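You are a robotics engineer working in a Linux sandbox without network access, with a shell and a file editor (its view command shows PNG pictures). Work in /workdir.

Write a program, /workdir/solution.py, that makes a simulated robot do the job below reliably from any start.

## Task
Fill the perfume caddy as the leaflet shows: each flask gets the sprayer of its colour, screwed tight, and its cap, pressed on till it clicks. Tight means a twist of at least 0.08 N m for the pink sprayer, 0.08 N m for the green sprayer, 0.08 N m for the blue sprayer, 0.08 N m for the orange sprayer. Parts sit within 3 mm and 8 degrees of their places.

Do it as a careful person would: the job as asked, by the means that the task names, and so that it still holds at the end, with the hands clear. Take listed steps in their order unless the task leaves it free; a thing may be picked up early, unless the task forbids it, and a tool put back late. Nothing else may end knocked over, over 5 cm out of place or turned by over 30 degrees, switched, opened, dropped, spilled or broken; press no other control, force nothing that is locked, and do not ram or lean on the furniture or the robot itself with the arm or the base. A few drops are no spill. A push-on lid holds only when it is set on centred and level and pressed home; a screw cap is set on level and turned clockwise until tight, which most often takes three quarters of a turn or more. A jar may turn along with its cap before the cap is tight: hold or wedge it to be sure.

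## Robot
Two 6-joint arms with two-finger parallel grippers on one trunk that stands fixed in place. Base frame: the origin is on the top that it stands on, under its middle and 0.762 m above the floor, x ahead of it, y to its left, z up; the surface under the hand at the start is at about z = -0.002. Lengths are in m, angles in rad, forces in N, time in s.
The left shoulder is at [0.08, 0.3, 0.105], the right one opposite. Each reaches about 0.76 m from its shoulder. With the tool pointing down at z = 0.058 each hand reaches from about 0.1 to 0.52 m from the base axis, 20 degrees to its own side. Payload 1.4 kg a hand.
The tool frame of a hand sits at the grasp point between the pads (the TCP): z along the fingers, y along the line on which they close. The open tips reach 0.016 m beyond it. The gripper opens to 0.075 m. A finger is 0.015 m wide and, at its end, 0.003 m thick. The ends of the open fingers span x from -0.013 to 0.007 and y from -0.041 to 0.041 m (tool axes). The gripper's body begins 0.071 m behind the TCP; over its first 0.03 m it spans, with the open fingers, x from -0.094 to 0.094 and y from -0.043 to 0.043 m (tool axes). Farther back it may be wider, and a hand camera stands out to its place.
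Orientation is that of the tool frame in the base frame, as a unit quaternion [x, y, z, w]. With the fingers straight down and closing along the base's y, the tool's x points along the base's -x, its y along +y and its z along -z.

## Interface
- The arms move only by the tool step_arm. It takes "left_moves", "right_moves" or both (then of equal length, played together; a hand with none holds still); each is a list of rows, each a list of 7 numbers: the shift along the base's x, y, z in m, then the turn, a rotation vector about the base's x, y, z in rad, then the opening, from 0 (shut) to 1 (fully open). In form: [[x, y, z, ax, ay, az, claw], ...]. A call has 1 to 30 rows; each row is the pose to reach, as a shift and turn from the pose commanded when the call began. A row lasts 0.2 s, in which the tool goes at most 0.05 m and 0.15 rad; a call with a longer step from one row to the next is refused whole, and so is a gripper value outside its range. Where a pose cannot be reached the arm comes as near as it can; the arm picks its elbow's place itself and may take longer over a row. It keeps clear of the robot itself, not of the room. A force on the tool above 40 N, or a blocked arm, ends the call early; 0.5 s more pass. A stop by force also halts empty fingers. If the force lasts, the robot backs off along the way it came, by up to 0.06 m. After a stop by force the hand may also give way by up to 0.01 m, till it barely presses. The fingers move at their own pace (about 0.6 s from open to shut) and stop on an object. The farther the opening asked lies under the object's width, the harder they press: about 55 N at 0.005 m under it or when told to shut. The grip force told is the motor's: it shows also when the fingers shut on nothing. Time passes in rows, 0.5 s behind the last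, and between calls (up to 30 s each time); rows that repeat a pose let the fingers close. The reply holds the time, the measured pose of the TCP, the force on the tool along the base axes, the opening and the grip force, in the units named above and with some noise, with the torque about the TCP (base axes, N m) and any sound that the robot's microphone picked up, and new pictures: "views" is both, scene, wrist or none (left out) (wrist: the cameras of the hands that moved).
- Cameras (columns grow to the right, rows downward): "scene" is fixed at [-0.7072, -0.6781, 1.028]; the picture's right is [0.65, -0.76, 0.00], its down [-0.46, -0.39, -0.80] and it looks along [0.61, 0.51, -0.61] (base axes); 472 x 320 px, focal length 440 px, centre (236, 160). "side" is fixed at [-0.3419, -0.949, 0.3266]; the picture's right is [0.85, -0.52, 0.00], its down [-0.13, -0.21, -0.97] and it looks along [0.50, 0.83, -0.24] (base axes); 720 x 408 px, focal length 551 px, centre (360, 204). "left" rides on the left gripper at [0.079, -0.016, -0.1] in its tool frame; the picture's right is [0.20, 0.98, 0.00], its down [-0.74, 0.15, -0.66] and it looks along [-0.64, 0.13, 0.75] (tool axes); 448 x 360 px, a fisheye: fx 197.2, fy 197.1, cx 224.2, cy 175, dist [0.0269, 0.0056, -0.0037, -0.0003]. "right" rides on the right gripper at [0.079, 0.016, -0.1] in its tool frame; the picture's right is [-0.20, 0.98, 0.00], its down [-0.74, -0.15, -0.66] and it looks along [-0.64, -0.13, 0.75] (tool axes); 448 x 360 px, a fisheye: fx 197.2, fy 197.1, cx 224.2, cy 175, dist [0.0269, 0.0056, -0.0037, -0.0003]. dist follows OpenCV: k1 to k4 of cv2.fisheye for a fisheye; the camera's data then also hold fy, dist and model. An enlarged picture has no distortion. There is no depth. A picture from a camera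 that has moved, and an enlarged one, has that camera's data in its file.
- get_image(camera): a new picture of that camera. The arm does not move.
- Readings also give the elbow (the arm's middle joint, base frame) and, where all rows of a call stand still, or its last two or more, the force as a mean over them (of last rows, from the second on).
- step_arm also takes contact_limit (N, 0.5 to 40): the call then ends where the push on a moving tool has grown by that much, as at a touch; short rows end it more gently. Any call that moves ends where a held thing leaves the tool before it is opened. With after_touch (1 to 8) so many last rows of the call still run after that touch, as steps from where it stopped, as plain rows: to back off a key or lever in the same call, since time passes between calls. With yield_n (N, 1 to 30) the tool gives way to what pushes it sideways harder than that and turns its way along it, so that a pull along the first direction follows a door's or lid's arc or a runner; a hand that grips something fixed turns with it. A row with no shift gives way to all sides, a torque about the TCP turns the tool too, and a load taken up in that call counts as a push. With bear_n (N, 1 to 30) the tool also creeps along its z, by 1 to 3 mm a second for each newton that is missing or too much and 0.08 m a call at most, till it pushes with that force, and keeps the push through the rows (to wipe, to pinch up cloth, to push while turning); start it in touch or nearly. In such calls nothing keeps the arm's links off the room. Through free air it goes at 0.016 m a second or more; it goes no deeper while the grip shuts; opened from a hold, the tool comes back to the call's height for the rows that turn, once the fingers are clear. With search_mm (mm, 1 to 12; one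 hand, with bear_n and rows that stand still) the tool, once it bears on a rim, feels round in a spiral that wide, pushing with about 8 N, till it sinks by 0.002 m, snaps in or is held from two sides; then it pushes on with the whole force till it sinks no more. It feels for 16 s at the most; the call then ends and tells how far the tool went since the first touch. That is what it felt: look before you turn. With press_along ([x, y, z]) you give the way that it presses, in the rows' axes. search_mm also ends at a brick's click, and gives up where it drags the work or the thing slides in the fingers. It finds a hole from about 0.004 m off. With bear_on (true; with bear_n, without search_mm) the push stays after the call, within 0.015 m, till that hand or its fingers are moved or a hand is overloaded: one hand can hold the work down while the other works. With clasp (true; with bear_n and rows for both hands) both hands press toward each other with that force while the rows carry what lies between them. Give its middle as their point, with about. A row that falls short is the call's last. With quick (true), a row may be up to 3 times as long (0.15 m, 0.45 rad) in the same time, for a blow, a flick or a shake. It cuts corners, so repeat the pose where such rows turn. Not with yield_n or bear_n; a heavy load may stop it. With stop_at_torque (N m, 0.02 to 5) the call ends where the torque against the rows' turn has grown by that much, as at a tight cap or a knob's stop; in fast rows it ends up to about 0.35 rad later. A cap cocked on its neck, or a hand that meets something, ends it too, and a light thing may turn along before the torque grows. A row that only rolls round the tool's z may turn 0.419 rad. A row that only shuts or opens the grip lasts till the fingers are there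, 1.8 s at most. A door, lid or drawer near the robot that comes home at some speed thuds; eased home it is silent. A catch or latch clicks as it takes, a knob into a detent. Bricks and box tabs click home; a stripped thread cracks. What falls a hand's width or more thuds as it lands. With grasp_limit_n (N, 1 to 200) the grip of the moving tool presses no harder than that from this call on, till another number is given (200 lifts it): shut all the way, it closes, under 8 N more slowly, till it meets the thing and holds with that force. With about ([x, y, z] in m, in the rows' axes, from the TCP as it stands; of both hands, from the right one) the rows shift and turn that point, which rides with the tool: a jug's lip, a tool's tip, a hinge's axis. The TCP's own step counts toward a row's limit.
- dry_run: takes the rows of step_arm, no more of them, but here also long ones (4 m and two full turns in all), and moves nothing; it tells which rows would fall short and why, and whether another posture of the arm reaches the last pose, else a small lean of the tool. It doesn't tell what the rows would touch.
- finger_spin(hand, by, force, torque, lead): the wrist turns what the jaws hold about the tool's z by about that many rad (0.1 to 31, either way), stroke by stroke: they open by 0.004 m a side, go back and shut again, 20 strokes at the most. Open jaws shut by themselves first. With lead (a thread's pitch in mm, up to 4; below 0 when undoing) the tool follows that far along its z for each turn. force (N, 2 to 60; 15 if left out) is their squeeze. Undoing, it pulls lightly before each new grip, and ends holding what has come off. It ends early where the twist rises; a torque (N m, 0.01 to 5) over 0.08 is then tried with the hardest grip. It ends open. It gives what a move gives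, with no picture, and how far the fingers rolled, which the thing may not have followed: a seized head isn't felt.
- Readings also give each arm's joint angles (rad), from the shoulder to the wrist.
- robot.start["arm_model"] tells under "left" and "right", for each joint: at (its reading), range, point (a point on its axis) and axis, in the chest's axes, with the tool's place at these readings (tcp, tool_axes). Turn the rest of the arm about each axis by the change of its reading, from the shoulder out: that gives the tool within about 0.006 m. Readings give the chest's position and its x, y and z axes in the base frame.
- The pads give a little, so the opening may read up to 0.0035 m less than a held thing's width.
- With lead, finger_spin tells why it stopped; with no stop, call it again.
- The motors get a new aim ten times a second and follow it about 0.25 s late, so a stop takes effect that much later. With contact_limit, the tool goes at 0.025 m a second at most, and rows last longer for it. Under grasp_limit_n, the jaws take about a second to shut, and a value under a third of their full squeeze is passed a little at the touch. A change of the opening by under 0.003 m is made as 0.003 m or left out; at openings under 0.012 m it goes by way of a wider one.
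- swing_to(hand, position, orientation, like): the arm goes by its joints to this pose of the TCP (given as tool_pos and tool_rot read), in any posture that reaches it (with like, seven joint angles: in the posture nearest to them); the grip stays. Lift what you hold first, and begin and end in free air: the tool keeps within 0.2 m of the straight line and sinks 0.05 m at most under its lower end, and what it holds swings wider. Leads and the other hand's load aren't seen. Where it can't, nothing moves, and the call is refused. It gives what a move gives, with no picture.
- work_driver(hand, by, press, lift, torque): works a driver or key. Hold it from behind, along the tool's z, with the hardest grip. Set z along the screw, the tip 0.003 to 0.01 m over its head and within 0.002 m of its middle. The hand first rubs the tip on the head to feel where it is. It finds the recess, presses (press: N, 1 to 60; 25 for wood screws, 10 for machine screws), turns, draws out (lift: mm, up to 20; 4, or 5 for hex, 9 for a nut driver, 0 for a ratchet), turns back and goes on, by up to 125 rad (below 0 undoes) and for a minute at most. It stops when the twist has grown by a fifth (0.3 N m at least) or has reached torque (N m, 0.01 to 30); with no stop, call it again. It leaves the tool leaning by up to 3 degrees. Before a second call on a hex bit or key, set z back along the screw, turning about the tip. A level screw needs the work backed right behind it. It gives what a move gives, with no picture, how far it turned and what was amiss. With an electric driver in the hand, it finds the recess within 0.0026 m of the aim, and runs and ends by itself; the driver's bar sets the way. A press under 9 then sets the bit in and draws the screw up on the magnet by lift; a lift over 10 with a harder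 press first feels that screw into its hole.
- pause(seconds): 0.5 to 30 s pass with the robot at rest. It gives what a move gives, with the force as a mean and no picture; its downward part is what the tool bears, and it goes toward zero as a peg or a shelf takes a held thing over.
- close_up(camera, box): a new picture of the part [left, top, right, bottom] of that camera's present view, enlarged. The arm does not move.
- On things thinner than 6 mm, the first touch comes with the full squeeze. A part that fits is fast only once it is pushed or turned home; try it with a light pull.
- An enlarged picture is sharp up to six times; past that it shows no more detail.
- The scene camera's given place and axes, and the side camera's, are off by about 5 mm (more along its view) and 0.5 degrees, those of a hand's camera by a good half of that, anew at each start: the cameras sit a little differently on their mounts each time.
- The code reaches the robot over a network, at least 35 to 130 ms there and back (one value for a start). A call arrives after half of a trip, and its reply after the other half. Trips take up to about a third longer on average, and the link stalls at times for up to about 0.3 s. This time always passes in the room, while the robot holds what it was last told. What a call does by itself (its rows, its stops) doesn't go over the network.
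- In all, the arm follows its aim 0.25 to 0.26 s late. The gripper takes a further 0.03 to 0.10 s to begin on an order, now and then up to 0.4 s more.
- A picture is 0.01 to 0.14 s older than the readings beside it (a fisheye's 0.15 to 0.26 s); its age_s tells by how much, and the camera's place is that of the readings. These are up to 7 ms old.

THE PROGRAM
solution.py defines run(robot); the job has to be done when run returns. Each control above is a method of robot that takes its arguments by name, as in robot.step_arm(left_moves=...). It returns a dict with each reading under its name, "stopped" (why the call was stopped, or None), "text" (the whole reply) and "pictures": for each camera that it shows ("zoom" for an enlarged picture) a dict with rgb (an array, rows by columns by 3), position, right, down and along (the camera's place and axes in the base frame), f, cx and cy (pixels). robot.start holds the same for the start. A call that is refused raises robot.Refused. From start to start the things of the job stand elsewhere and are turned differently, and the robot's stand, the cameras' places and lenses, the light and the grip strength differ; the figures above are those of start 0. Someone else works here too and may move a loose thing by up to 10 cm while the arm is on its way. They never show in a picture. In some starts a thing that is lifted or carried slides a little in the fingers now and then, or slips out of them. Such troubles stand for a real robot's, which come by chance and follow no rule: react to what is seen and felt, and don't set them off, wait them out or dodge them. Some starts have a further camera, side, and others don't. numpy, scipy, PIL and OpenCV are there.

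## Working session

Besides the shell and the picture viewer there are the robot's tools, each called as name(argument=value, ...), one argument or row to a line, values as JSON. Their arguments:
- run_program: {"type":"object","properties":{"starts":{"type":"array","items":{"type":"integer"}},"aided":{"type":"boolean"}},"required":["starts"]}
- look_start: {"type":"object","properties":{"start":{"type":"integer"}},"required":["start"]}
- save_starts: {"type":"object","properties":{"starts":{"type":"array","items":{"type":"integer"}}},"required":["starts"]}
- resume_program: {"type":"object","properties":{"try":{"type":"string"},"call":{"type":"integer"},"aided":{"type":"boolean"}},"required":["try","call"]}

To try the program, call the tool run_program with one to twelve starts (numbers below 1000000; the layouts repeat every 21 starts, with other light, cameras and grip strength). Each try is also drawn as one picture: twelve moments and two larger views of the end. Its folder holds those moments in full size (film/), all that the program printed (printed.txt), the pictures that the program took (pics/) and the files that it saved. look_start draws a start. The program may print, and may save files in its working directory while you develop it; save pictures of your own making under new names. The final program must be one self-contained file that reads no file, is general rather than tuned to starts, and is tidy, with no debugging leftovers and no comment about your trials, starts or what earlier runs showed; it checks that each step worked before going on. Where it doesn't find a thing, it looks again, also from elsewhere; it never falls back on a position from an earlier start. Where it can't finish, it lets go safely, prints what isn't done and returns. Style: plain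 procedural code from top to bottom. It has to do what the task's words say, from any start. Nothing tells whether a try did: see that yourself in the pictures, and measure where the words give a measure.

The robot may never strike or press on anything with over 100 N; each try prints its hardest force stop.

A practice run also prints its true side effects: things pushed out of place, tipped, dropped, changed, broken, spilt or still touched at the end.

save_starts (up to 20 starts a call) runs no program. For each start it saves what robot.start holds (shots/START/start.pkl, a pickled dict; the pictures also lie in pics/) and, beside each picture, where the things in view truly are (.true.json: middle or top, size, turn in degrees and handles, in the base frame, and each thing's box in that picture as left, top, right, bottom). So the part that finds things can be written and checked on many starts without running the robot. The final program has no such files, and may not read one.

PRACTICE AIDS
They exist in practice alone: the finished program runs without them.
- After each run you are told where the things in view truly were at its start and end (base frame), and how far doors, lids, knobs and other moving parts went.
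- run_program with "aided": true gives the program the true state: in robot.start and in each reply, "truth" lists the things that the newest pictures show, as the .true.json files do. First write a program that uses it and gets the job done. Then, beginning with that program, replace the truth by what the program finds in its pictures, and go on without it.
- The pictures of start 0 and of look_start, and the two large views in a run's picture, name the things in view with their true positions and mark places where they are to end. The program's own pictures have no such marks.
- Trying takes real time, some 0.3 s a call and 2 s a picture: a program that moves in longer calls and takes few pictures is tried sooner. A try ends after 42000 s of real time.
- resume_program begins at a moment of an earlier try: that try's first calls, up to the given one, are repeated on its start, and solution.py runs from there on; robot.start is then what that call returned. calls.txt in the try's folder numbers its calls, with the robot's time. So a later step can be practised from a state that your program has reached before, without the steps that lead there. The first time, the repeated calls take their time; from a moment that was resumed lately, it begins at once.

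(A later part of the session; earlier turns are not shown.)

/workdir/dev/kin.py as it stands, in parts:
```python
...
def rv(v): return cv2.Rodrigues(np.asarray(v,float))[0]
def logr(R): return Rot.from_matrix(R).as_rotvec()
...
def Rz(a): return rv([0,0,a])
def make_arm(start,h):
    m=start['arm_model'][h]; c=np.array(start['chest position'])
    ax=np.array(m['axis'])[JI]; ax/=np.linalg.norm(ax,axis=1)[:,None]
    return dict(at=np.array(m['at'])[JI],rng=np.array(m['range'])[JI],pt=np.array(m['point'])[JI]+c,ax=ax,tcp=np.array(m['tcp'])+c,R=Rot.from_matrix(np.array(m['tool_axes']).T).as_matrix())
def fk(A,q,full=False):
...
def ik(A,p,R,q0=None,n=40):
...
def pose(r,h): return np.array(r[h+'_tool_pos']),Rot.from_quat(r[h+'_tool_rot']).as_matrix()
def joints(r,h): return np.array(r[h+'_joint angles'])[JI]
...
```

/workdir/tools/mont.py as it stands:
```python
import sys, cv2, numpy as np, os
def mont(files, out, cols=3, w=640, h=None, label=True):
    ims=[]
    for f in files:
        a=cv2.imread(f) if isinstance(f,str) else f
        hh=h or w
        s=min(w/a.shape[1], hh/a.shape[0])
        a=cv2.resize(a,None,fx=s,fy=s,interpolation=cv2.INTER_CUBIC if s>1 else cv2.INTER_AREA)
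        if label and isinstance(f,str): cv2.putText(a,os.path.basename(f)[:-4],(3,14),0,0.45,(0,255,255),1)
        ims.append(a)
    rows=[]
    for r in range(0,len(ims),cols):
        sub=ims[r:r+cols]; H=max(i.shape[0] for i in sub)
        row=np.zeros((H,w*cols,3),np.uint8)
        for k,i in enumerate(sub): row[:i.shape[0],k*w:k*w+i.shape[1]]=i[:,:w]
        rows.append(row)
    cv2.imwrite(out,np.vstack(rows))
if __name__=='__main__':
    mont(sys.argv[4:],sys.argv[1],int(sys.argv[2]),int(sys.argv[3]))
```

```bash
cd /workdir; ls runs runs/003*; head -30 runs/003*/printed.txt
```

```text
runs:
002_start0
003_start0
003_start1
003_start2

runs/003_start0:
calls.txt
film
film.png
log.pkl
pics
printed.txt
solution.py

runs/003_start1:
calls.txt
film
film.png
log.pkl
pics
printed.txt
solution.py

runs/003_start2:
calls.txt
film
film.png
log.pkl
pics
printed.txt
solution.py
==> runs/003_start0/printed.txt <==
right 5 2.6 [ 0.3  -0.3   0.15] [3.2 1.4 0.7] [ 0.2 -0.1 -0.2] [3.3, 0.5, 1.8] None
left 2 0.6 [0.3  0.3  0.15] [-1.5 -2.7 -4.6] [-0.1  0.8  0. ] [-0.4, -0.6, -2.1] None
right 7 1.2 [ 0.206 -0.312  0.165] [0.8 0.8 0. ] [-0.  -0.2  0.8] [0.7, 0.0, 2.1] None
right 11 1.6 [ 0.235 -0.407  0.164] [-6.2  1.6 -3.2] [0.9 0.7 0.1] [-1.0, 1.7, -2.0] None
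right 15 2.2 [ 0.335 -0.384  0.128] [-1.6 -2.9  2.8] [ 0.7 -0.7 -0.8] [-3.0, -0.3, -1.3] None
right 8 1.4 [ 0.341 -0.355  0.169] [ 4.9 -1.2 -6.7] [-0.9  1.1  0.7] [-1.1, 0.9, -2.2] None
right 6 1.1 [ 0.214 -0.343  0.137] [ 0.9 -1.7  8. ] [ 0.  -0.7 -0.7] [2.2, -0.6, 0.9] None
right 8 1.4 [ 0.339 -0.337  0.151] [-5.9  1.2 -2.5] [ 0.6  0.9 -0.4] [-3.6, -0.6, -2.3] None
right 4 0.9 [ 0.37  -0.328  0.182] [-1.  -1.4  0.3] [-0.4 -0.8  0.1] [-3.6, -0.2, -2.8] None
right 8 1.5 [ 0.227 -0.303  0.139] [4.4 1.8 2.5] [-0.2 -0.1  0.4] [3.7, -0.9, 2.4] None
right 7 1.2 [ 0.286 -0.409  0.172] [-1.3  1.9 -4. ] [ 0.6 -0.  -0.5] [-2.6, 0.6, -2.2] None
right 10 1.6 [ 0.287 -0.394  0.14 ] [ 2.7 -3.   2.2] [-0.3  0.2  0.3] [1.8, -1.7, 1.4] None
right 7 1.3 [ 0.267 -0.42   0.145] [-0.3  2.1  0.6] [ 0.2 -0.1  0.2] [1.5, -0.9, 1.1] None
right 10 1.7 [ 0.206 -0.177  0.153] [-2.2 -2.8 -0.6] [-0.5  0.4 -0.1] [0.8, 0.2, 0.7] None
right 16 2.1 [ 0.232 -0.296  0.146] [3.3 1.6 2. ] [-0.9 -0.6  0.2] [-0.2, 1.4, 0.0] None
right 10 1.5 [ 0.226 -0.03   0.16 ] [-3.8 -0.4 -2.6] [ 0.1  0.8 -0.6] [-0.9, -4.0, -2.1] None
right 8 1.3 [ 0.261 -0.222  0.167] [ 3.8  4.4 -0. ] [ 0.1 -0.7  0.3] [3.1, 1.4, 1.0] None
right 8 1.3 [ 0.247 -0.323  0.146] [-0.8 -3.7  0.1] [-0.7  0.3  0.1] [-0.9, 1.1, 0.5] None
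right 6 1.1 [ 0.238 -0.193  0.153] [-2.  -1.4 -3.4] [-0.1 -0.5  0. ] [-2.2, -2.4, -2.2] None
right 16 2.1 [ 0.208 -0.02   0.141] [0.4 0.6 6.5] [-0.   0.5 -0.6] [1.1, -0.4, 1.0] None
right 14 1.9 [ 0.287 -0.04   0.167] [-0.4  1.2 -2.1] [ 0.  -0.2  0.7] [-1.1, -0.4, 0.2] None
right 9 1.3 [ 0.269 -0.139  0.167] [3.  2.7 0.7] [-0.6 -0.4 -0.6] [1.3, 2.3, 1.5] None
right 9 1.3 [ 0.338 -0.333  0.192] [-2.7 -3.1 -3.1] [0.  0.1 0.4] [-5.0, 1.0, -5.0] None
right 12 1.7 [ 0.395 -0.303  0.156] [0.1 0.6 3.2] [ 0.5 -0.4  0.2] [-4.0, -1.5, -3.2] None
right 6 1.0 [ 0.291 -0.282  0.15 ] [ 4.2 -1.3 -3.1] [-0.4 -0.3 -0.5] [2.8, -0.9, 0.5] None
right 8 1.3 [ 0.272 -0.396  0.197] [-2.4  0.9  0. ] [-0.5  1.   0.1] [-0.5, 0.7, -2.5] None
right 17 2.1 [ 0.315 -0.219  0.162] [ 0.5 -0.7  0.3] [-1.2  0.1 -0.1] [3.7, -0.4, 3.2] None
right 5 0.9 [ 0.277 -0.149  0.143] [0.4 2.1 2.4] [ 0.6 -0.5  0.4] [1.5, 0.4, 0.6] None
right 5 0.9 [ 0.25  -0.052  0.151] [-2.1 -5.5 -1. ] [-0.6  0.4 -0.9] [-1.8, -3.1, -2.3] None
right 12 1.7 [ 0.334 -0.348  0.141] [-1.7  5.6 -1.5] [ 0.3 -0.2  0.4] [-3.4, -0.2, -2.8] None

==> runs/003_start1/printed.txt <==
right 2 0.6 [ 0.3  -0.3   0.15] [-0.6  1.4 -3.7] [ 0.2  0.7 -0.2] [0.7, -0.2, -0.8] None
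left 5 0.9 [0.3  0.3  0.15] [ 3.8 -1.1 -1.6] [-0.2 -0.1  0.1] [3.3, 0.0, 1.4] None
right 7 1.1 [ 0.206 -0.312  0.165] [1.9 0.  4.4] [-0.5 -0.9  0.9] [2.0, 0.6, 1.8] None
right 11 1.6 [ 0.235 -0.407  0.164] [-3.   0.5 -1.9] [ 0.8  0.4 -0.2] [-0.9, 2.3, -1.1] None
right 15 2.2 [ 0.335 -0.384  0.128] [-0.1 -1.9  0.8] [ 0.4 -0.6 -1. ] [-3.1, 0.0, -1.3] None
right 8 1.3 [ 0.341 -0.355  0.169] [ 1.7  0.2 -3.8] [-0.7  1.3  0.9] [0.4, -0.1, -1.6] None
right 6 1.1 [ 0.214 -0.343  0.137] [ 0.9 -1.7  4.6] [ 0.1 -0.4 -0.5] [2.6, 0.3, 1.2] None
right 8 1.5 [ 0.339 -0.337  0.151] [-5.2  2.3 -1.7] [ 0.7  0.5 -0.4] [-3.3, -0.7, -2.2] None
right 4 0.9 [ 0.37  -0.328  0.182] [ 2.8 -1.7  1.6] [-0.2 -1.   0.2] [-3.6, 0.6, -2.9] None
right 8 1.4 [ 0.227 -0.303  0.139] [ 1.   1.  -1.2] [0.  0.5 0.8] [2.8, -0.8, 2.6] None
right 7 1.1 [ 0.286 -0.409  0.172] [ 0.7  1.2 -0.7] [ 0.8 -1.  -0.4] [-2.5, 0.6, -2.0] None
right 10 1.5 [ 0.287 -0.394  0.14 ] [-0.5 -2.3  1.8] [-0.7  0.3 -0.2] [2.2, -1.1, 1.0] None
right 7 1.2 [ 0.267 -0.42   0.145] [0.5 1.8 0.5] [ 0.3 -0.3  0.6] [1.5, -1.0, 1.8] None
right 10 1.6 [ 0.206 -0.177  0.153] [-1.1 -1.  -1.1] [-0.5  0.5 -0.1] [0.2, -3.1, -2.2] None
right 16 2.1 [ 0.232 -0.296  0.146] [1.5 0.9 1.7] [-0.8 -0.6  0.1] [1.0, 0.8, 0.8] None
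right 10 1.4 [ 0.226 -0.03   0.16 ] [-0.9 -3.3 -0.4] [ 0.1  1.2 -0.8] [-0.6, -2.8, -1.1] None
right 8 1.2 [ 0.261 -0.222  0.167] [ 1.4  1.4 -0.7] [-0.1 -0.6  0.4] [1.1, 1.2, 0.1] None
right 8 1.3 [ 0.247 -0.323  0.146] [-2.9  0.9  0.9] [-0.3  0.6  0.1] [1.1, 1.4, 1.7] None
right 6 1.0 [ 0.238 -0.193  0.153] [ 1.1 -0.8 -2. ] [ 0.1 -0.6 -0.1] [-2.4, -1.4, -2.4] None
right 16 2.1 [ 0.208 -0.02   0.141] [0.6 0.9 2.5] [-0.   0.6 -0.4] [0.9, 1.2, 1.6] None
right 14 1.9 [ 0.287 -0.04   0.167] [-0.5 -0.2 -1.1] [-0.5 -0.1  1.1] [-1.9, -4.3, -2.4] None
right 9 1.4 [ 0.269 -0.139  0.167] [ 1.6  2.2 -0.7] [-0.5  0.  -0.9] [0.7, 2.3, 0.8] None
right 8 1.3 [ 0.338 -0.333  0.192] [-0.4 -4.7 -1.1] [-0.1 -0.3  0.5] [-1.8, 0.3, -1.9] None
right 12 2.5 [ 0.395 -0.303  0.156] [-12.    4.4   9. ] [1.2 0.7 1.4] [-7.0, -0.6, 0.7] None
right 6 1.5 [ 0.291 -0.282  0.15 ] [13.7 -2.4 -8.8] [-1.3 -1.3 -2.1] [2.7, 0.2, 2.2] None
right 8 1.2 [ 0.272 -0.396  0.197] [-1.4  1.3  0.3] [0.2 0.4 0.7] [3.0, -1.7, 1.8] None
right 17 2.1 [ 0.315 -0.219  0.162] [ 0.6 -1.8 -0. ] [-0.5  0.3  0. ] [3.0, -1.3, 1.1] None
right 5 0.9 [ 0.277 -0.149  0.143] [-1.6  0.9  1.4] [0.4 0.  0.3] [0.6, -1.6, -1.1] None
right 5 0.8 [ 0.25  -0.052  0.151] [-1.4 -2.3 -2. ] [-0.1 -0.3 -0.6] [-0.8, -2.6, -2.4] None
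right 12 1.6 [ 0.334 -0.348  0.141] [0.9 2.3 1.1] [ 0.5 -0.1  0.5] [-3.9, 0.8, -1.8] None

==> runs/003_start2/printed.txt <==
right 5 0.9 [ 0.3  -0.3   0.15] [ 4.3  2.1 -0.3] [ 0.2 -0.1 -0.1] [2.9, 0.4, 1.9] None
left 5 1.0 [0.3  0.3  0.15] [ 1.5 -1.  -0.6] [-0.1  0.2  0. ] [2.6, -0.6, 1.7] None
right 7 1.2 [ 0.206 -0.312  0.165] [-0.9 -1.5  0.9] [ 0.1 -0.4  0.4] [2.4, 1.9, 3.8] None
right 11 1.6 [ 0.235 -0.407  0.164] [-5.2  2.4 -2.2] [1.1 1.  0.2] [-0.8, 1.5, -2.6] None
right 15 2.2 [ 0.335 -0.384  0.128] [-0.9 -2.6  0.8] [ 1.1 -0.6 -1. ] [-3.8, 0.6, -1.6] None
right 8 1.3 [ 0.341 -0.355  0.169] [ 3.2 -0.8 -3.8] [-0.9  0.9  1.2] [-1.8, 1.6, -1.2] None
right 6 1.2 [ 0.214 -0.343  0.137] [ 1.6 -0.3  4.8] [-0.2 -0.6 -1. ] [4.3, -0.5, 2.9] None
right 9 1.6 [ 0.339 -0.337  0.151] [-3.9  1.1 -0.2] [ 0.5  0.6 -0.2] [-1.0, -0.7, -0.6] None
right 4 1.1 [ 0.37  -0.328  0.182] [-0.5 -1.6  0.6] [-0.6 -0.4  0. ] [-4.5, -0.9, -2.2] None
right 8 1.3 [ 0.227 -0.303  0.139] [ 5.5 -0.5  0.4] [-0.4 -0.5  0.4] [2.5, 0.2, 1.6] None
right 7 1.1 [ 0.286 -0.409  0.172] [-5.5  1.5 -1.4] [ 0.8  0.9 -0.7] [-3.7, 1.1, -3.7] None
right 10 1.4 [ 0.287 -0.394  0.14 ] [ 2.1 -1.   1.1] [ 0.1 -0.1 -0.1] [1.9, -2.3, 1.5] None
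right 7 1.3 [ 0.267 -0.42   0.145] [ 0.6  1.7 -0.6] [0.1 0.  0.7] [2.7, -1.4, 2.0] None
right 10 1.6 [ 0.206 -0.177  0.153] [-3.3 -2.2 -1.7] [-0.4  0.7  0. ] [-0.4, -0.9, -2.7] None
right 16 2.2 [ 0.232 -0.296  0.146] [4.6 1.5 2.7] [-1.2 -0.4  0. ] [-0.1, 1.2, 0.3] None
right 10 1.5 [ 0.226 -0.03   0.16 ] [-3.3 -2.5 -1.2] [-0.2  1.2 -0.9] [-1.5, -5.9, -2.7] None
right 8 1.3 [ 0.261 -0.222  0.167] [4.7 5.  0.1] [ 0.3 -0.5  0.3] [1.2, 1.6, 0.8] None
right 8 1.3 [ 0.247 -0.323  0.146] [-2.2 -2.6  1.8] [-0.5  0.3 -0.1] [-0.1, 2.5, -0.4] None
right 6 1.0 [ 0.238 -0.193  0.153] [-2.3 -1.6 -2.5] [-0.2 -0.3  0.3] [-0.8, -2.5, -2.8] None
right 16 2.0 [ 0.208 -0.02   0.141] [ 0.9 -0.   2.3] [ 0.1  1.  -0.5] [0.5, -1.1, -0.5] None
right 14 1.9 [ 0.287 -0.04   0.167] [-0.1  1.6 -1.2] [-0.3 -0.1  0.8] [-1.3, -0.9, -1.3] None
right 9 1.3 [ 0.269 -0.139  0.167] [ 2.6  2.6 -0.4] [-0.1 -0.3 -0.7] [1.4, 3.7, 2.4] None
right 9 1.3 [ 0.338 -0.333  0.192] [-2.6 -2.6 -1.4] [ 0.   0.2 -0.1] [-2.4, 0.1, -3.3] None
right 12 1.6 [ 0.395 -0.303  0.156] [ 0.1 -0.5  1.6] [ 0.3 -0.1  0.5] [-4.9, -0.9, -3.0] None
right 6 1.1 [ 0.291 -0.282  0.15 ] [ 2.2 -0.3 -0.7] [-0.5 -0.1 -0.5] [-0.9, 0.0, -1.7] None
right 8 1.3 [ 0.272 -0.396  0.197] [-0.9  1.2 -2.4] [0.1 0.5 0.3] [0.0, 0.6, -2.5] None
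right 17 2.1 [ 0.315 -0.219  0.162] [-0.1 -1.9  2.7] [-0.6  0.1  0.1] [0.8, -1.0, -0.7] None
right 5 0.9 [ 0.277 -0.149  0.143] [1.  3.6 2.1] [ 0.6 -0.3  0.2] [0.5, -0.5, 0.5] None
right 5 0.9 [ 0.25  -0.052  0.151] [-2.8 -5.5 -3.1] [-0.8  0.2 -0.5] [0.0, -1.8, -1.6] None
right 12 1.6 [ 0.334 -0.348  0.141] [-0.2  5.1  0.8] [0.4 0.1 0.1] [-1.9, 1.8, -1.2] None
```

```bash
cd /workdir
P=runs/003_start1/pics; python3 tools/mont.py /tmp/a.png 4 448 $(ls $P/*right.png | sed -n '3~6p') $(ls $P/*left.png | sed -n '3~12p')
```

```text
(no output)
```

View /tmp/a.png

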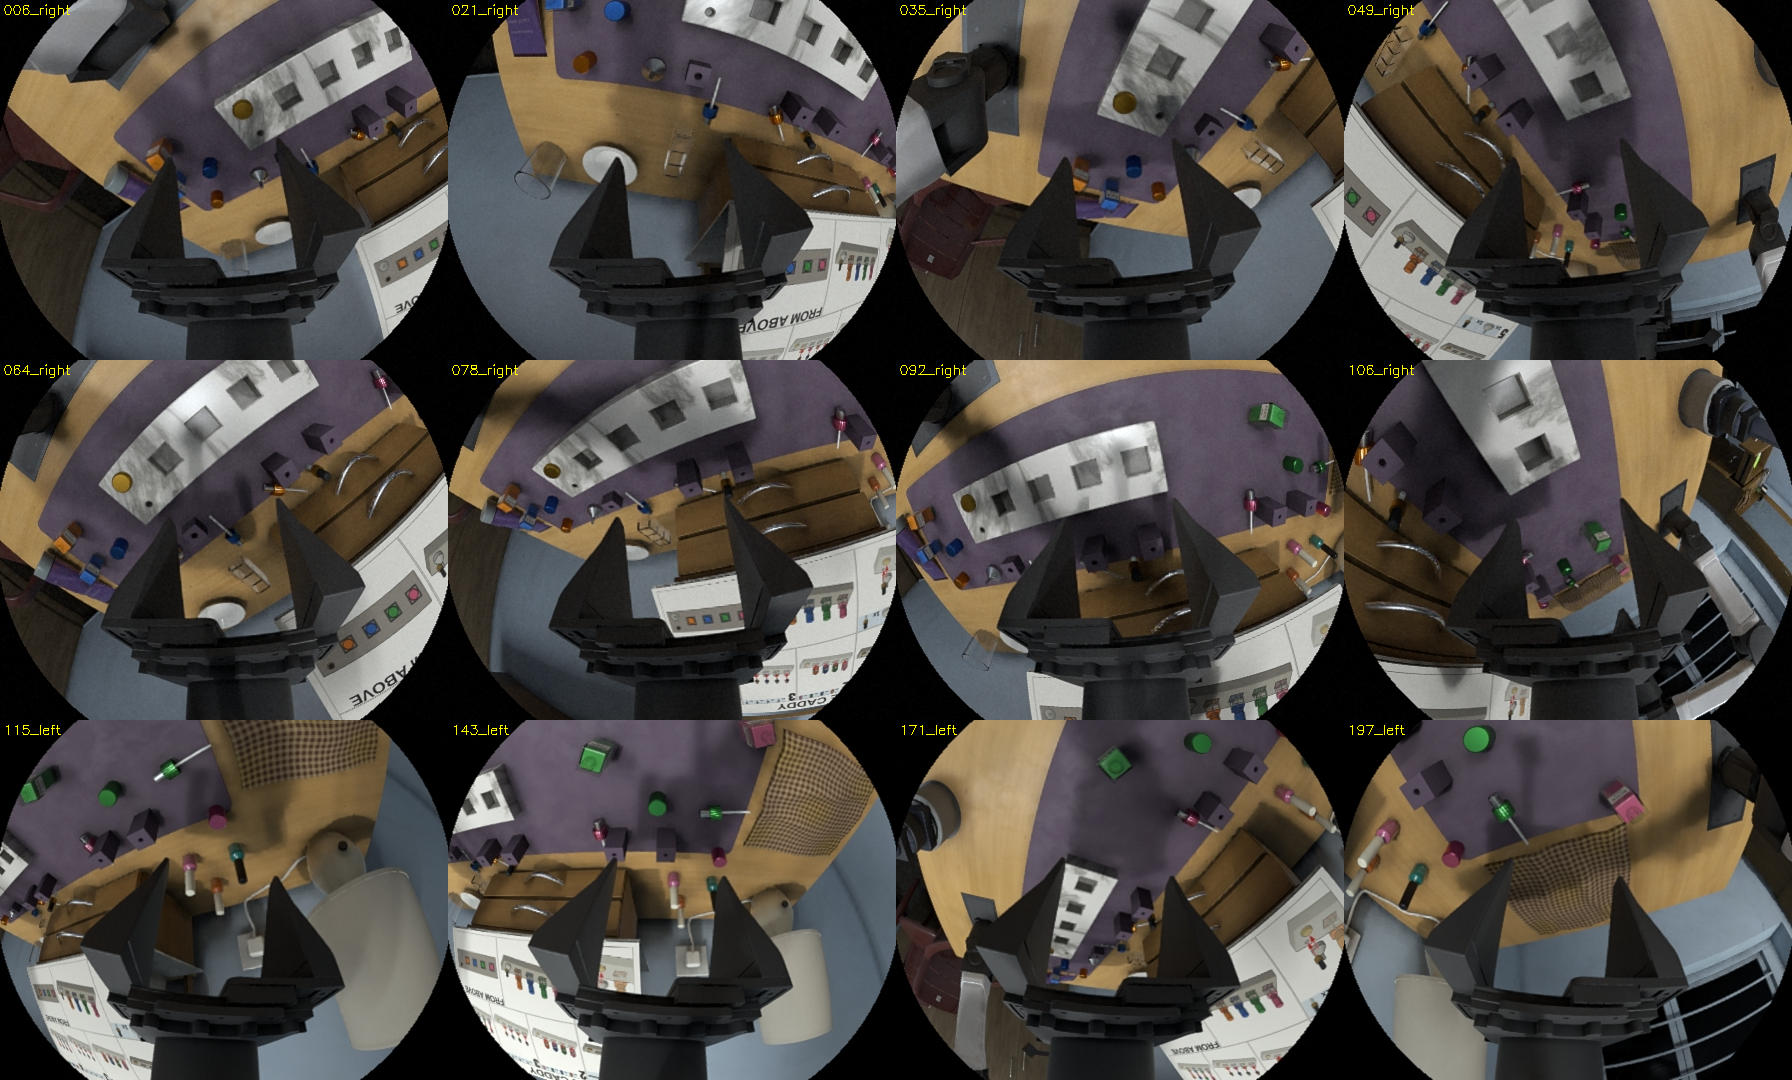

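```bash
cd /workdir; cat > dev/cam.py <<'EOF'
def cam_R(p): return Rot.from_matrix(np.array([p['right'],p['down'],p['along']]).T).as_matrix()
def proj_c(p,X):
    X=np.asarray(X,float)
    if p.get('model')=='fisheye':
        r=np.hypot(X[...,0],X[...,1])+1e-12; th=np.arctan2(r,X[...,2]); k=p['dist']; t2=th*th
        d=th*(1+t2*(k[0]+t2*(k[1]+t2*(k[2]+t2*k[3]))))/r
        return np.stack([p['f']*d*X[...,0]+p['cx'],p['fy']*d*X[...,1]+p['cy']],-1)
    return np.stack([p['f']*X[...,0]/X[...,2]+p['cx'],p['f']*X[...,1]/X[...,2]+p['cy']],-1)
def ray_c(p,uv):
    uv=np.asarray(uv,float)
    x=(uv[...,0]-p['cx'])/p['f']; y=(uv[...,1]-p['cy'])/p.get('fy',p['f'])
    if p.get('model')=='fisheye':
        d=np.hypot(x,y)+1e-12; th=d.copy(); k=p['dist']
        for i in range(6):
            t2=th*th; th=d/(1+t2*(k[0]+t2*(k[1]+t2*(k[2]+t2*k[3]))))
        return np.stack([np.sin(th)*x/d,np.sin(th)*y/d,np.cos(th)],-1)
    v=np.stack([x,y,np.ones_like(x)],-1); return v/np.linalg.norm(v,axis=-1,keepdims=True)
EOF
cat > /tmp/t1.py <<'EOF'
exec(open('dev/kin.py').read()); exec(open('dev/cam.py').read())
from scipy.optimize import least_squares
import itertools,sys
np.set_printoptions(suppress=True,precision=2,linewidth=200)
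log=pickle.load(open('runs/003_start0/log.pkl','rb'))
C=np.array(list(itertools.product((-.5,.5),repeat=3)))
for h,r,_,im in log[1:46:3]:
    p=im['pictures'][h]
    T=[t for t in im['truth'] if 'box' in t and t.get('tilt')==0 and 'size' in t and 'caddy' not in t['name']]
    R0=cam_R(p); c0=p['position']
    def res(x):
        R=rv(x[3:])@R0; c=c0+x[:3]; o=[]
        for t in T:
            X=(C*t['size'])@Rz(np.radians(t['yaw'])).T+t['centre']
            u=proj_c(p,(X-c)@R); o+=list(np.r_[u.min(0),u.max(0)]-t['box'])
        return np.array(o)
    if len(T)<3: continue
    s=least_squares(res,np.zeros(6),loss='soft_l1')
    print(len(T),s.x[:3]*1000,np.degrees(s.x[3:]),np.sqrt(np.mean(s.fun**2)))
for t,e in zip(T,res(s.x).reshape(-1,4)): print(t['name'],e)
EOF
python3 /tmp/t1.py
```

```text
Traceback (most recent call last):
  File "/tmp/t1.py", line 20, in <module>
    for t,e in zip(T,res(s.x).reshape(-1,4)): print(t['name'],e)
                         ^
NameError: name 's' is not defined
```

```bash
cd /workdir; python3 -c "
import pickle
log=pickle.load(open('runs/003_start0/log.pkl','rb'))
print(log[5][3]['truth'][:2], len(log[5][3]['truth']), log[5][1].get('truth')[:1], log[0][3]['truth'][:1]); print(log[5][3].keys())
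N={}
for l in log:
    for t in l[3]['truth']: N[(t['name'],str(t.get('centre')))]=t
for t in list(N.values())[14:]: print(t)
"
```

```text
[{'name': 'pink scent flask', 'centre': [0.311, 0.293, 0.038], 'size': [0.028, 0.028, 0.068], 'yaw': 40.0, 'tilt': 0, 'foot_top_z': [0.004, 0.072]}, {'name': 'green scent flask', 'centre': [0.28, 0.167, 0.038], 'size': [0.028, 0.028, 0.068], 'yaw': -23.0, 'tilt': 0, 'foot_top_z': [0.004, 0.072]}] 16 [{'name': 'pink scent flask', 'centre': [0.311, 0.293, 0.038], 'size': [0.028, 0.028, 0.068], 'yaw': 40.0, 'tilt': 0, 'foot_top_z': [0.004, 0.072]}] [{'name': 'pink scent flask', 'centre': [0.311, 0.293, 0.038], 'size': [0.028, 0.028, 0.068], 'yaw': 40.0, 'tilt': 0, 'foot_top_z': [0.004, 0.072]}]
dict_keys(['stopped', 'text', 'taken', 'truth', 'pictures'])
{'name': 'lipstick stand', 'centre': [0.55, -0.256, 0.013], 'size': [0.032, 0.098, 0.03], 'yaw': 91.0, 'tilt': 0, 'foot_top_z': [-0.002, 0.028]}
{'name': 'perfume caddy', 'centre': [0.299, -0.155, 0.021], 'size': [0.295, 0.086, 0.035], 'yaw': -89.0, 'tilt': 0, 'foot_top_z': [0.004, 0.039]}
{'name': 'nail polish cap', 'centre': [0.497, 0.252, 0.043], 'size': [0.016, 0.015, 0.07], 'yaw': -92.0, 'tilt': 0, 'foot_top_z': [0.008, 0.078]}
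{'name': 'nail polish cap', 'centre': [0.505, 0.333, 0.043], 'size': [0.016, 0.015, 0.07], 'yaw': -83.0, 'tilt': 0, 'foot_top_z': [0.008, 0.078]}
{'name': 'face wash tube cap', 'centre': [0.255, -0.518, 0.03], 'size': [0.05, 0.05, 0.024], 'yaw': 89.0, 'tilt': 79, 'foot_top_z': [0.003, 0.057]}
{'name': 'face wash tube', 'centre': [0.337, -0.519, 0.014], 'size': [0.068, 0.05, 0.166], 'yaw': 89.0, 'tilt': 79, 'foot_top_z': [-0.027, 0.055]}
{'name': 'purple work board', 'centre': [0.317, -0.062, 0.026], 'size': [0.82, 0.25, 0.056], 'yaw': -89.0, 'tilt': 0, 'foot_top_z': [-0.002, 0.054]}
```

```bash
cd /workdir; cat > dev/ba_off.py <<'EOF'
exec(open('dev/kin.py').read()); exec(open('dev/cam.py').read())
import sys, scipy.sparse as sp, scipy.sparse.linalg as spl
np.set_printoptions(suppress=True,precision=2,linewidth=200)
run=sys.argv[1]
log=pickle.load(open(f'runs/{run}/log.pkl','rb'))
V=[(h,r,im['pictures'][h]) for h,r,_,im in log if h in('left','right')]
sift=cv2.SIFT_create(contrastThreshold=0.02,enable_precise_upscale=True)
masks={}
for h in('left','right'):
    S=np.array([p['rgb'].mean(2) for hh,r,p in V if hh==h])
    m=(np.percentile(S,92,axis=0)>75).astype(np.uint8); m[255:,95:375]=0
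    poly=np.array([[170,150],[95,262],[180,360],[300,360],[375,240],[280,130],[268,140],[278,250],[195,250],[185,160]])
    if h=='left': poly[:,0]=448-poly[:,0]
    cv2.fillPoly(m,[poly],0)
    masks[h]=cv2.erode(m,np.ones((9,9)))
F=[]
for h,r,p in V:
    g=cv2.cvtColor(p['rgb'],cv2.COLOR_RGB2GRAY)
    k,d=sift.detectAndCompute(g,masks[h])
    uv=np.array([a.pt for a in k])+0.5; sz=np.array([a.size for a in k]); ok=sz<9
    d=np.sqrt(d/d.sum(1,keepdims=True))
    F.append((ray_c(p,uv[ok]),d[ok],uv[ok]))
print('feat',np.mean([len(f[0]) for f in F]))
Rs=np.array([cam_R(p) for _,_,p in V]); Cs=np.array([p['position'] for _,_,p in V]); R0=Rs.copy(); C0=Cs.copy()
n=len(V); M=[]
for i in range(n):
    for j in range(i):
        S=F[i][1]@F[j][1].T
        b=S.argmax(1); s=np.sort(S,1); d1=np.sqrt(np.maximum(2-2*s[:,-1],0)); d2=np.sqrt(2-2*s[:,-2])
        ok=(d1<0.75*d2)&(S.argmax(0)[b]==np.arange(len(b)))
        for a in np.where(ok)[0]: M.append((i,a,j,b[a]))
M=np.array(M); print('matches',len(M))
ra=np.array([F[i][0][a] for i,a in M[:,:2]]); rb=np.array([F[i][0][a] for i,a in M[:,2:]])
I,J=M[:,0],M[:,2]
def epi(Ri,Ci,Rj,Cj):
    a=np.einsum('nij,nj->ni',Ri,ra); b=np.einsum('nij,nj->ni',Rj,rb); t=Cj-Ci
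    return np.einsum('ni,ni->n',np.cross(a,b),t)/np.sqrt((np.cross(a,t)**2).sum(1)+(np.cross(b,t)**2).sum(1))
for it,sc in enumerate([.05,.05,.03,.03,.02,.01,.01,.005,.005,.003,.003,.002,.002,.002]):
    e=epi(Rs[I],Cs[I],Rs[J],Cs[J]); cols=[];vals=[]
    for k in range(3):
        d=np.eye(3)[k]*1e-6
        for c,v in ((6*I+k,epi(Rs[I],Cs[I]+d,Rs[J],Cs[J])),(6*I+3+k,epi(rv(d)@Rs[I],Cs[I],Rs[J],Cs[J])),(6*J+k,epi(Rs[I],Cs[I],Rs[J],Cs[J]+d)),(6*J+3+k,epi(Rs[I],Cs[I],rv(d)@Rs[J],Cs[J]))):
            cols.append(c); vals.append((v-e)/1e-6)
    w=1/(1+(e/sc)**2)/sc
    Jm=sp.csr_matrix((np.concatenate([v*w for v in vals]),(np.tile(np.arange(len(e)),12),np.concatenate(cols))),shape=(len(e),6*n))
    pw=np.tile([1/.01]*3+[1/.06]*3,n)**2
    x=np.hstack([Cs-C0,Rot.from_matrix(Rs@R0.transpose(0,2,1)).as_rotvec()]).ravel()
    d=-np.linalg.solve((Jm.T@Jm).toarray()+np.diag(pw),Jm.T@(e*w)+pw*x).reshape(n,6)
    Cs=Cs+d[:,:3]; Rs=Rot.from_rotvec(d[:,3:]).as_matrix()@Rs
print('inl',(np.abs(e)<0.005).mean(),np.median(np.abs(e))*197)
pickle.dump(dict(Rs=Rs,Cs=Cs,R0=R0,C0=C0,M=M[np.abs(e)<.004],F=F),open(f'runs/{run}/ba.pkl','wb'))
x=x.reshape(n,6)
for i in range(0,n,9): print(V[i][0],x[i,:3]*1000,np.degrees(x[i,3:]))
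EOF
for s in 0 1 2; do python3 dev/ba_off.py 003_start$s; done
```

```text
feat 432.4574468085106
matches 49164
inl 0.5632983483849971 0.5877638721680357
right [-6.73 -4.   -0.47] [-1.31 -0.02  4.81]
right [-8.51 -2.41 -5.16] [-2.25 -1.21  4.79]
right [ 5.    0.41 -2.1 ] [-1.81 -1.59  4.5 ]
right [-10.69  -1.68  -7.49] [-3.31  0.04  4.39]
right [-4.15 -5.54 -4.37] [-4.27  0.67  3.86]
right [-9.01 -1.56  1.66] [-1.2   1.44  4.42]
left [ 5.95  0.6  -1.65] [0.73 0.9  0.64]
left [6.81 1.   0.54] [1.9  0.33 0.61]
left [3.5  2.29 3.27] [ 2.24 -0.07  1.46]
left [ 8.84 -4.06  3.25] [1.04 0.94 0.57]
left [6.13 1.67 1.41] [1.03 1.1  1.2 ]
feat 544.6702127659574
matches 59324
inl 0.5685388712831232 0.5652092214613357
right [-1.4  -1.57  4.11] [1.19 1.76 2.9 ]
right [-1.52  3.18 -1.52] [ 1.8  -0.15  3.39]
right [ 3.55 -4.34 -0.33] [-1.03  1.06  2.59]
right [ -3.21 -12.19  -4.51] [-2.24  3.46  3.16]
right [  0.42 -17.    -3.57] [-4.45  3.32  2.58]
right [-4.58  0.92  1.84] [1.12 2.31 2.81]
left [-1.83 -0.53 -0.64] [ 0.83 -0.51 -0.48]
left [-1.    3.23 -1.42] [ 0.85 -1.09 -0.77]
left [ 2.39 -0.23  0.69] [ 1.08 -1.42 -0.36]
left [3.46 2.9  1.26] [ 0.08 -0.97 -0.83]
left [ 4.75  2.3  -2.59] [ 0.53 -1.26 -0.74]
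feat 541.531914893617
matches 67955
inl 0.5919799867559414 0.46037606249307517
right [-1.28 -2.96 -1.02] [-0.06 -2.17  3.17]
right [-4.59 -8.18  0.37] [-2.4  -2.65  3.04]
right [3.73 3.96 0.1 ] [ 1.68 -2.01  2.73]
right [-11.38   2.86   7.24] [ 1.18 -1.34  2.83]
right [-10.85   4.08   6.74] [ 1.64 -0.47  2.41]
right [-1.56 -1.87  3.1 ] [ 0.06 -1.53  3.12]
left [-1.1   0.88 -6.38] [ 1.6   2.37 -0.78]
left [ 2.42  2.69 -3.17] [ 1.74  1.55 -1.28]
left [ 5.7  -1.27 -2.19] [ 2.28  0.7  -0.75]
left [ 1.73 -1.38 -2.66] [ 1.35  2.17 -1.17]
left [ 3.91 -1.94  0.8 ] [ 2.13  1.54 -0.51]
```

```bash
cd /workdir; cat > dev/fit_off.py <<'EOF'
exec(open('dev/kin.py').read()); exec(open('dev/cam.py').read())
import sys
from scipy.optimize import least_squares
np.set_printoptions(suppress=True,precision=2,linewidth=200)
def load(run):
    log=pickle.load(open(f'runs/{run}/log.pkl','rb')); B=pickle.load(open(f'runs/{run}/ba.pkl','rb'))
    V=[(h,r,im['pictures'][h]) for h,r,_,im in log if h in('left','right')]
    out={}
    for h in('right','left'):
        A=make_arm(log[0][3],h); idx=[i for i,v in enumerate(V) if v[0]==h]
        Q=np.array([joints(V[i][1],h) for i in idx])
        T=[pose(V[i][1],h) for i in idx]
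        mt=np.median([R.T@(B['C0'][i]-p) for i,(p,R) in zip(idx,T)],0); mR=Rot.from_matrix([R.T@B['R0'][i] for i,(p,R) in zip(idx,T)]).mean().as_matrix()
        Q2=[]
        for i,q in zip(idx,Q):
            R=B['R0'][i]@mR.T; Q2.append(ik(A,B['C0'][i]-R@mt,R,q)[0])
        out[h]=dict(A=A,Q=np.array(Q2),Qr=Q,mt=mt,mR=mR,C=B['Cs'][idx],R=B['Rs'][idx],F=np.array([V[i][1][h+'_force'] for i in idx]),q0=joints(log[0][3],h))
    return out
def grav(A,q):
    p,R,P,W=fk(A,q,True)
    ms=[(1,1.47,(P[1]+P[2])/2),(2,0.98,(P[2]+P[3])/2),(3,0.47,P[4]),(4,0.4,P[5]),(5,0.7,p-R@[0.03,0,0.09])]
    return np.array([sum(W[j]@np.cross(c-P[j],[0,0,-9.81*m]) for k,m,c in ms if k>=j) for j in range(6)])
if __name__=='__main__':
  for run in sys.argv[1:]:
    D=load(run)
    for h,d in D.items():
        A,Q=d['A'],d['Q']; G=np.array([grav(A,q) for q in Q]); S=np.tanh(np.diff(np.vstack([d['q0'],Q]),axis=0)/0.02)
        for name,use in (('off',(0,0,0)),('grav',(1,0,0)),('g+sg',(1,0,1)),('all',(1,1,1))):
            def res(x):
                o=[]
                for q,g,s,C,Rc in zip(Q,G,S,d['C'],d['R']):
                    p,R=fk(A,q+x[:6]+use[0]*x[19:25]*g+use[1]*x[25:31]*s+use[2]*x[31:37]*np.tanh(g/0.03))
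                    c=p+R@(d['mt']+x[6:9]); Rr=R@rv(x[9:12])@d['mR']
                    c=rv(x[15:18])@(c-[.3,0,.1])*(1+x[18])+x[12:15]+[.3,0,.1]; Rr=rv(x[15:18])@Rr
                    o.append(np.r_[(c-C)*1000,np.degrees(logr(Rr@Rc.T))*4])
                return np.r_[np.ravel(o),x[:6]/.05,x[6:9]/.003,x[9:12]/.006,x[12:19]/.05,x[19:]/.05]
            s=least_squares(res,np.zeros(37),method='lm'); e=s.fun[:6*len(Q)].reshape(-1,6)
            print(run,h,name,'rms mm',np.sqrt((e[:,:3]**2).mean(0)),'deg',np.sqrt((e[:,3:]**2).mean(0))/4)
        x=s.x
        print('   off',np.degrees(x[:6]),'mount',x[6:9]*1000,np.degrees(x[9:12]),'base',x[12:15]*1000,np.degrees(x[15:18]),'%.4f'%x[18]); print('   grav',np.degrees(x[19:25]),'back',np.degrees(x[25:31]),'sg',np.degrees(x[31:37]))
EOF
python3 dev/fit_off.py 003_start0 003_start1 003_start2
```

```text
003_start0 right off rms mm [1.24 0.94 0.94] deg [0.22 0.31 0.18]
003_start0 right grav rms mm [1.23 0.93 0.9 ] deg [0.17 0.28 0.18]
003_start0 right g+sg rms mm [1.22 0.93 0.89] deg [0.17 0.28 0.18]
003_start0 right all rms mm [1.28 0.85 0.86] deg [0.16 0.26 0.11]
   off [-0.52  0.78  0.    0.73  0.66 -5.74] mount [-0.4   0.7   0.05] [ 0.19  0.34 -0.1 ] base [-2.13  4.27  2.  ] [-0.43 -1.72 -0.61] -0.0117
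   grav [ 0.   -0.02 -0.16  0.51  0.09  0.19] back [-0.13  0.07  0.07  0.   -0.12 -0.04] sg [0.   0.78 0.   0.05 0.13 0.03]
003_start0 left off rms mm [1.42 0.83 1.28] deg [0.17 0.34 0.29]
003_start0 left grav rms mm [1.39 0.83 1.25] deg [0.14 0.31 0.29]
003_start0 left g+sg rms mm [1.4  0.83 1.25] deg [0.14 0.31 0.29]
003_start0 left all rms mm [1.38 0.81 1.26] deg [0.14 0.31 0.16]
   off [ 0.44  0.61 -0.73  2.17  0.87  1.95] mount [-0.14  1.14 -5.2 ] [-0.03  0.04 -0.06] base [ 9.41  2.92 -0.91] [-0.19 -1.28 -0.64] -0.0170
   grav [ 0.    0.01  0.17  0.38  1.2  -0.16] back [-0.17 -0.05 -0.02 -0.04 -0.03 -0.11] sg [ 0.    0.03 -0.73  0.03 -0.06 -0.02]
003_start1 right off rms mm [1.   1.13 1.25] deg [0.29 0.41 0.21]
003_start1 right grav rms mm [0.98 1.06 1.06] deg [0.26 0.33 0.21]
003_start1 right g+sg rms mm [0.98 1.06 1.06] deg [0.26 0.34 0.21]
003_start1 right all rms mm [1.   0.89 1.01] deg [0.24 0.33 0.18]
   off [-0.75 -0.07  1.27  3.93 -1.97 -3.95] mount [-1.37  2.05  0.87] [ 0.46  0.15 -0.12] base [15.02 -2.9   1.29] [-0.45 -2.75 -0.46] -0.0199
   grav [ 0.    0.03 -0.44  1.49 -0.07  0.71] back [-0.15 -0.04 -0.    0.01 -0.16 -0.03] sg [ 0.   -0.07  1.27 -0.01  0.16  0.02]
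003_start1 left off rms mm [0.6  0.77 0.71] deg [0.22 0.17 0.19]
003_start1 left grav rms mm [0.55 0.78 0.61] deg [0.15 0.13 0.18]
003_start1 left g+sg rms mm [0.54 0.78 0.6 ] deg [0.15 0.12 0.18]
003_start1 left all rms mm [0.54 0.67 0.62] deg [0.14 0.12 0.11]
   off [ 0.17  0.38 -0.38  0.51 -0.3  -0.22] mount [-0.88  2.24  0.2 ] [-0.27  0.03 -0.06] base [5.35 1.19 5.31] [-0.05 -2.46 -0.29] 0.0003
   grav [ 0.    0.03  0.13  0.35  1.16 -0.16] back [-0.13 -0.06 -0.03 -0.02 -0.06 -0.07] sg [ 0.    0.38 -0.38  0.09 -0.03  0.02]
003_start2 right off rms mm [0.98 0.56 0.8 ] deg [0.17 0.23 0.2 ]
003_start2 right grav rms mm [0.97 0.53 0.76] deg [0.11 0.24 0.2 ]
003_start2 right g+sg rms mm [0.98 0.52 0.74] deg [0.1  0.23 0.2 ]
003_start2 right all rms mm [0.93 0.43 0.75] deg [0.1  0.23 0.09]
   off [ 0.46  0.19 -0.54 -4.07 -0.16 -2.38] mount [-0.97 -1.94 -2.93] [-0.06 -0.02  0.02] base [-17.99  -1.25   3.64] [-0.36  1.41  0.17] -0.0101
   grav [0.   0.02 0.2  0.01 0.33 0.14] back [-0.16 -0.02 -0.03 -0.01 -0.03 -0.05] sg [ 0.    0.19 -0.54  0.11  0.08 -0.03]
003_start2 left off rms mm [0.57 0.48 0.71] deg [0.18 0.16 0.17]
003_start2 left grav rms mm [0.53 0.49 0.61] deg [0.11 0.13 0.17]
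003_start2 left g+sg rms mm [0.54 0.48 0.6 ] deg [0.11 0.12 0.17]
003_start2 left all rms mm [0.45 0.37 0.6 ] deg [0.1  0.11 0.07]
   off [ 0.08  0.22 -0.    0.99  1.54 -0.93] mount [-1.17  0.99  0.65] [ 0.08  0.28 -0.01] base [-0.14 -2.94  0.8 ] [-0.48  0.57 -0.04] -0.0099
   grav [ 0.    0.04  0.01  0.32  0.63 -0.09] back [-0.15 -0.05 -0.02 -0.04 -0.05 -0.04] sg [ 0.    0.18 -0.    0.09  0.03 -0.01]
```

```bash
cd /workdir; cat > dev/ba_off2.py <<'EOF'
exec(open('dev/kin.py').read()); exec(open('dev/cam.py').read())
import sys, scipy.sparse as sp, scipy.sparse.linalg as spl
from scipy.sparse.csgraph import connected_components
np.set_printoptions(suppress=True,precision=3,linewidth=200)
run=sys.argv[1]
log=pickle.load(open(f'runs/{run}/log.pkl','rb')); B=pickle.load(open(f'runs/{run}/ba.pkl','rb'))
V=[(h,r,im['pictures'][h]) for h,r,_,im in log if h in('left','right')]
F,M,Rs,Cs=B['F'],B['M'],B['Rs'],B['Cs']; n=len(V)
off=np.cumsum([0]+[len(f[0]) for f in F]); rays=np.vstack([f[0] for f in F]); UV=np.vstack([f[2] for f in F]); view=np.repeat(np.arange(n),np.diff(off))
_,lab=connected_components(sp.coo_matrix((np.ones(len(M)),(off[M[:,0]]+M[:,1],off[M[:,2]]+M[:,3])),shape=(off[-1],)*2),directed=False)
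X=[];obs=[];rng=np.random.default_rng(0)
def tri(c,d):
    P=np.eye(3)-d[:,:,None]*d[:,None]; return np.linalg.solve(P.sum(0)+1e-9*np.eye(3),np.einsum('nij,nj->i',P,c))
for l in np.where(np.bincount(lab)>=4)[0]:
    k=np.where(lab==l)[0]
    while len(k)>=4:
        c=Cs[view[k]]; d=np.einsum('nij,nj->ni',Rs[view[k]],rays[k]); best=None
        for t in range(15):
            s=rng.choice(len(k),2,replace=False); x=tri(c[s],d[s]); u=x-c; u/=np.linalg.norm(u,axis=1)[:,None]+1e-12
            ok=np.linalg.norm(u-d,axis=1)<0.012
            if best is None or ok.sum()>best.sum(): best=ok
        if best.sum()<4: break
        if (d[best]@d[best].T).min()<0.99:
            obs+=[(len(X),a) for a in k[best]]; X.append(tri(c[best],d[best]))
        k=k[~best]
X=np.array(X); obs=np.array(obs); pi=obs[:,0]; vi=view[obs[:,1]]; uv=UV[obs[:,1]]; hi=np.array([v[0]=='left' for v in V]).astype(int)[vi]
print(len(X),len(obs)); K=np.zeros((2,5)); PP=[V[0][2],V[-1][2]]
def res(Rv,Cv,Xv,K):
    Xc=np.einsum('nji,nj->ni',Rv,Xv-Cv); o=np.zeros_like(uv)
    for a in(0,1):
        p=dict(PP[a]); p['f']+=K[a,0]; p['fy']+=K[a,1]; p['cx']+=K[a,2]; p['cy']+=K[a,3]; p['dist']=p['dist']+[K[a,4]/200,0,0,0]
        o[hi==a]=proj_c(p,Xc[hi==a])
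    return o-uv
for it in range(12):
    e=res(Rs[vi],Cs[vi],X[pi],K); cols=[];vals=[]
    for k in range(3):
        d=np.eye(3)[k]*1e-6
        for c,v in((6*vi+k,res(Rs[vi],Cs[vi]+d,X[pi],K)),(6*vi+3+k,res(rv(d)@Rs[vi],Cs[vi],X[pi],K)),(6*n+10+3*pi+k,res(Rs[vi],Cs[vi],X[pi]+d,K))):
            cols.append(np.repeat(c,2)); vals.append((v-e)/1e-6)
    for k in range(5):
        cols.append(np.repeat(6*n+5*hi+k,2)); vals.append((res(Rs[vi],Cs[vi],X[pi],K+np.eye(5)[k]*1e-4)-e)/1e-4)
    sc=max(0.4,2*0.7**it); w=(1/np.sqrt(1+(e**2).sum(1)/sc**2)/0.3)[:,None]
    N=6*n+10+3*len(X)
    J=sp.csr_matrix((np.concatenate([(v*w).ravel() for v in vals]),(np.tile(np.arange(e.size),len(vals)),np.concatenate(cols))),shape=(e.size,N))
    pw=np.r_[np.tile([1/.02]*3+[1/.1]*3,n),np.ones(10)/5,np.ones(X.size)]**2
    x=np.r_[np.hstack([Cs-B['C0'],Rot.from_matrix(Rs@B['R0'].transpose(0,2,1)).as_rotvec()]).ravel(),K.ravel(),np.zeros(X.size)]
    H=(J.T@J+sp.diags(pw)).tocsr(); g=J.T@(e*w).ravel()+pw*x; m=6*n+10
    Hb=H[m:,m:].tobsr((3,3)); Hb.data=np.linalg.inv(Hb.data); W=H[:m,m:]
    dc=-np.linalg.solve((H[:m,:m]-W@Hb@W.T).toarray(),g[:m]-W@(Hb@g[m:])); dx=-Hb@(g[m:]+W.T@dc)
    d=dc[:6*n].reshape(n,6); Cs=Cs+d[:,:3]; Rs=Rot.from_rotvec(d[:,3:]).as_matrix()@Rs; K=K+dc[6*n:].reshape(2,5); X=X+dx.reshape(-1,3)
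print('med',np.median(np.linalg.norm(e,axis=1)),K)
B.update(Rs=Rs,Cs=Cs,X=X,pi=pi,vi=vi,uv=uv); pickle.dump(B,open(f'runs/{run}/ba.pkl','wb'))
EOF
for s in 0 1 2; do python3 dev/ba_off2.py 003_start$s; done; python3 dev/fit_off.py 003_start0 003_start1 003_start2 | grep -v "g+sg"
```

```text
1062 8702
med 0.31203380587255486 [[ 0.274 -0.049  0.271  0.551 -0.106]
 [ 0.112 -0.15   0.102  0.843 -0.158]]
1292 10864
med 0.317963988961677 [[ 0.352  0.212  0.812  0.55  -0.195]
 [ 0.48   0.34   0.268  0.594 -0.217]]
1489 12693
med 0.2959739345387629 [[ 0.457  0.176 -0.051  0.455 -0.084]
 [ 0.608  0.468  0.536  0.681 -0.181]]
003_start0 right off rms mm [0.67 0.76 0.67] deg [0.2  0.19 0.15]
003_start0 right grav rms mm [0.69 0.7  0.54] deg [0.14 0.18 0.15]
003_start0 right all rms mm [0.71 0.57 0.53] deg [0.13 0.18 0.08]
   off [-0.63  0.5   0.03  0.62  0.83 -5.72] mount [-0.81 -0.29 -0.73] [-0.03  0.1  -0.08] base [-1.67  6.18  1.13] [-0.47 -1.83 -0.74] -0.0086
   grav [ 0.    0.03 -0.07  0.46  0.67  0.17] back [-0.13 -0.02  0.    0.01 -0.06 -0.04] sg [0.   0.5  0.03 0.07 0.03 0.01]
003_start0 left off rms mm [0.6  0.62 0.64] deg [0.16 0.18 0.19]
003_start0 left grav rms mm [0.54 0.64 0.56] deg [0.1  0.14 0.19]
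003_start0 left all rms mm [0.44 0.51 0.53] deg [0.09 0.13 0.09]
   off [ 0.62 -0.09  0.18  1.74  0.85  2.13] mount [-1.01  1.4  -6.15] [-0.04 -0.13 -0.07] base [11.9   0.62 -1.96] [-0.16 -0.94 -0.83] -0.0083
   grav [ 0.    0.02 -0.02  0.44  0.73  0.25] back [-0.15 -0.05 -0.02 -0.04 -0.04 -0.08] sg [ 0.    0.1   0.18  0.08  0.   -0.  ]
003_start1 right off rms mm [0.62 0.74 0.76] deg [0.18 0.22 0.18]
003_start1 right grav rms mm [0.55 0.67 0.6 ] deg [0.13 0.16 0.18]
003_start1 right all rms mm [0.48 0.47 0.58] deg [0.11 0.15 0.12]
   off [-0.75 -0.05  0.14  4.35 -1.67 -3.77] mount [-1.76  1.09 -1.16] [-0.1  -0.08 -0.09] base [15.63  1.21  0.5 ] [-0.04 -2.38 -0.5 ] -0.0106
   grav [ 0.    0.04 -0.    0.66  0.74  0.35] back [-0.16 -0.02 -0.01 -0.03 -0.07 -0.04] sg [ 0.   -0.05  0.14  0.09  0.05 -0.  ]
003_start1 left off rms mm [0.61 0.51 0.52] deg [0.19 0.16 0.17]
003_start1 left grav rms mm [0.53 0.51 0.42] deg [0.12 0.12 0.17]
003_start1 left all rms mm [0.47 0.41 0.42] deg [0.1  0.1  0.09]
   off [ 0.41  0.15 -0.25  0.45 -0.37 -0.2 ] mount [-1.26  2.63 -0.64] [-0.31 -0.07 -0.07] base [6.1  2.35 5.13] [ 0.03 -3.02 -0.55] -0.0075
   grav [ 0.    0.04  0.14  0.31  0.9  -0.13] back [-0.13 -0.06 -0.04 -0.02 -0.05 -0.07] sg [ 0.    0.16 -0.25  0.11 -0.    0.05]
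003_start2 right off rms mm [0.69 0.66 0.76] deg [0.23 0.15 0.21]
003_start2 right grav rms mm [0.73 0.62 0.74] deg [0.18 0.15 0.21]
003_start2 right all rms mm [0.63 0.6  0.67] deg [0.16 0.15 0.1 ]
   off [ 0.34  0.1   0.15 -3.86 -0.26 -2.56] mount [-1.58 -2.15 -3.56] [-0.07 -0.13  0.02] base [-17.45  -0.71   1.1 ] [-0.57  1.32  0.05] -0.0081
   grav [ 0.    0.02 -0.06  0.13 -0.11  0.27] back [-0.16 -0.04 -0.06 -0.04 -0.11 -0.06] sg [ 0.    0.1   0.15  0.07  0.11 -0.09]
003_start2 left off rms mm [0.49 0.48 0.49] deg [0.16 0.13 0.17]
003_start2 left grav rms mm [0.41 0.47 0.38] deg [0.09 0.09 0.16]
003_start2 left all rms mm [0.27 0.35 0.37] deg [0.07 0.06 0.06]
   off [ 0.12  0.11 -0.25  1.22  1.61 -0.84] mount [-1.01  1.42 -0.05] [ 0.03  0.15 -0.02] base [-0.05 -3.92  0.17] [-0.81  0.79 -0.07] -0.0100
   grav [ 0.    0.05  0.06  0.25  0.89 -0.03] back [-0.15 -0.06 -0.03 -0.03 -0.05 -0.05] sg [ 0.    0.36 -0.25  0.11 -0.01  0.  ]
```

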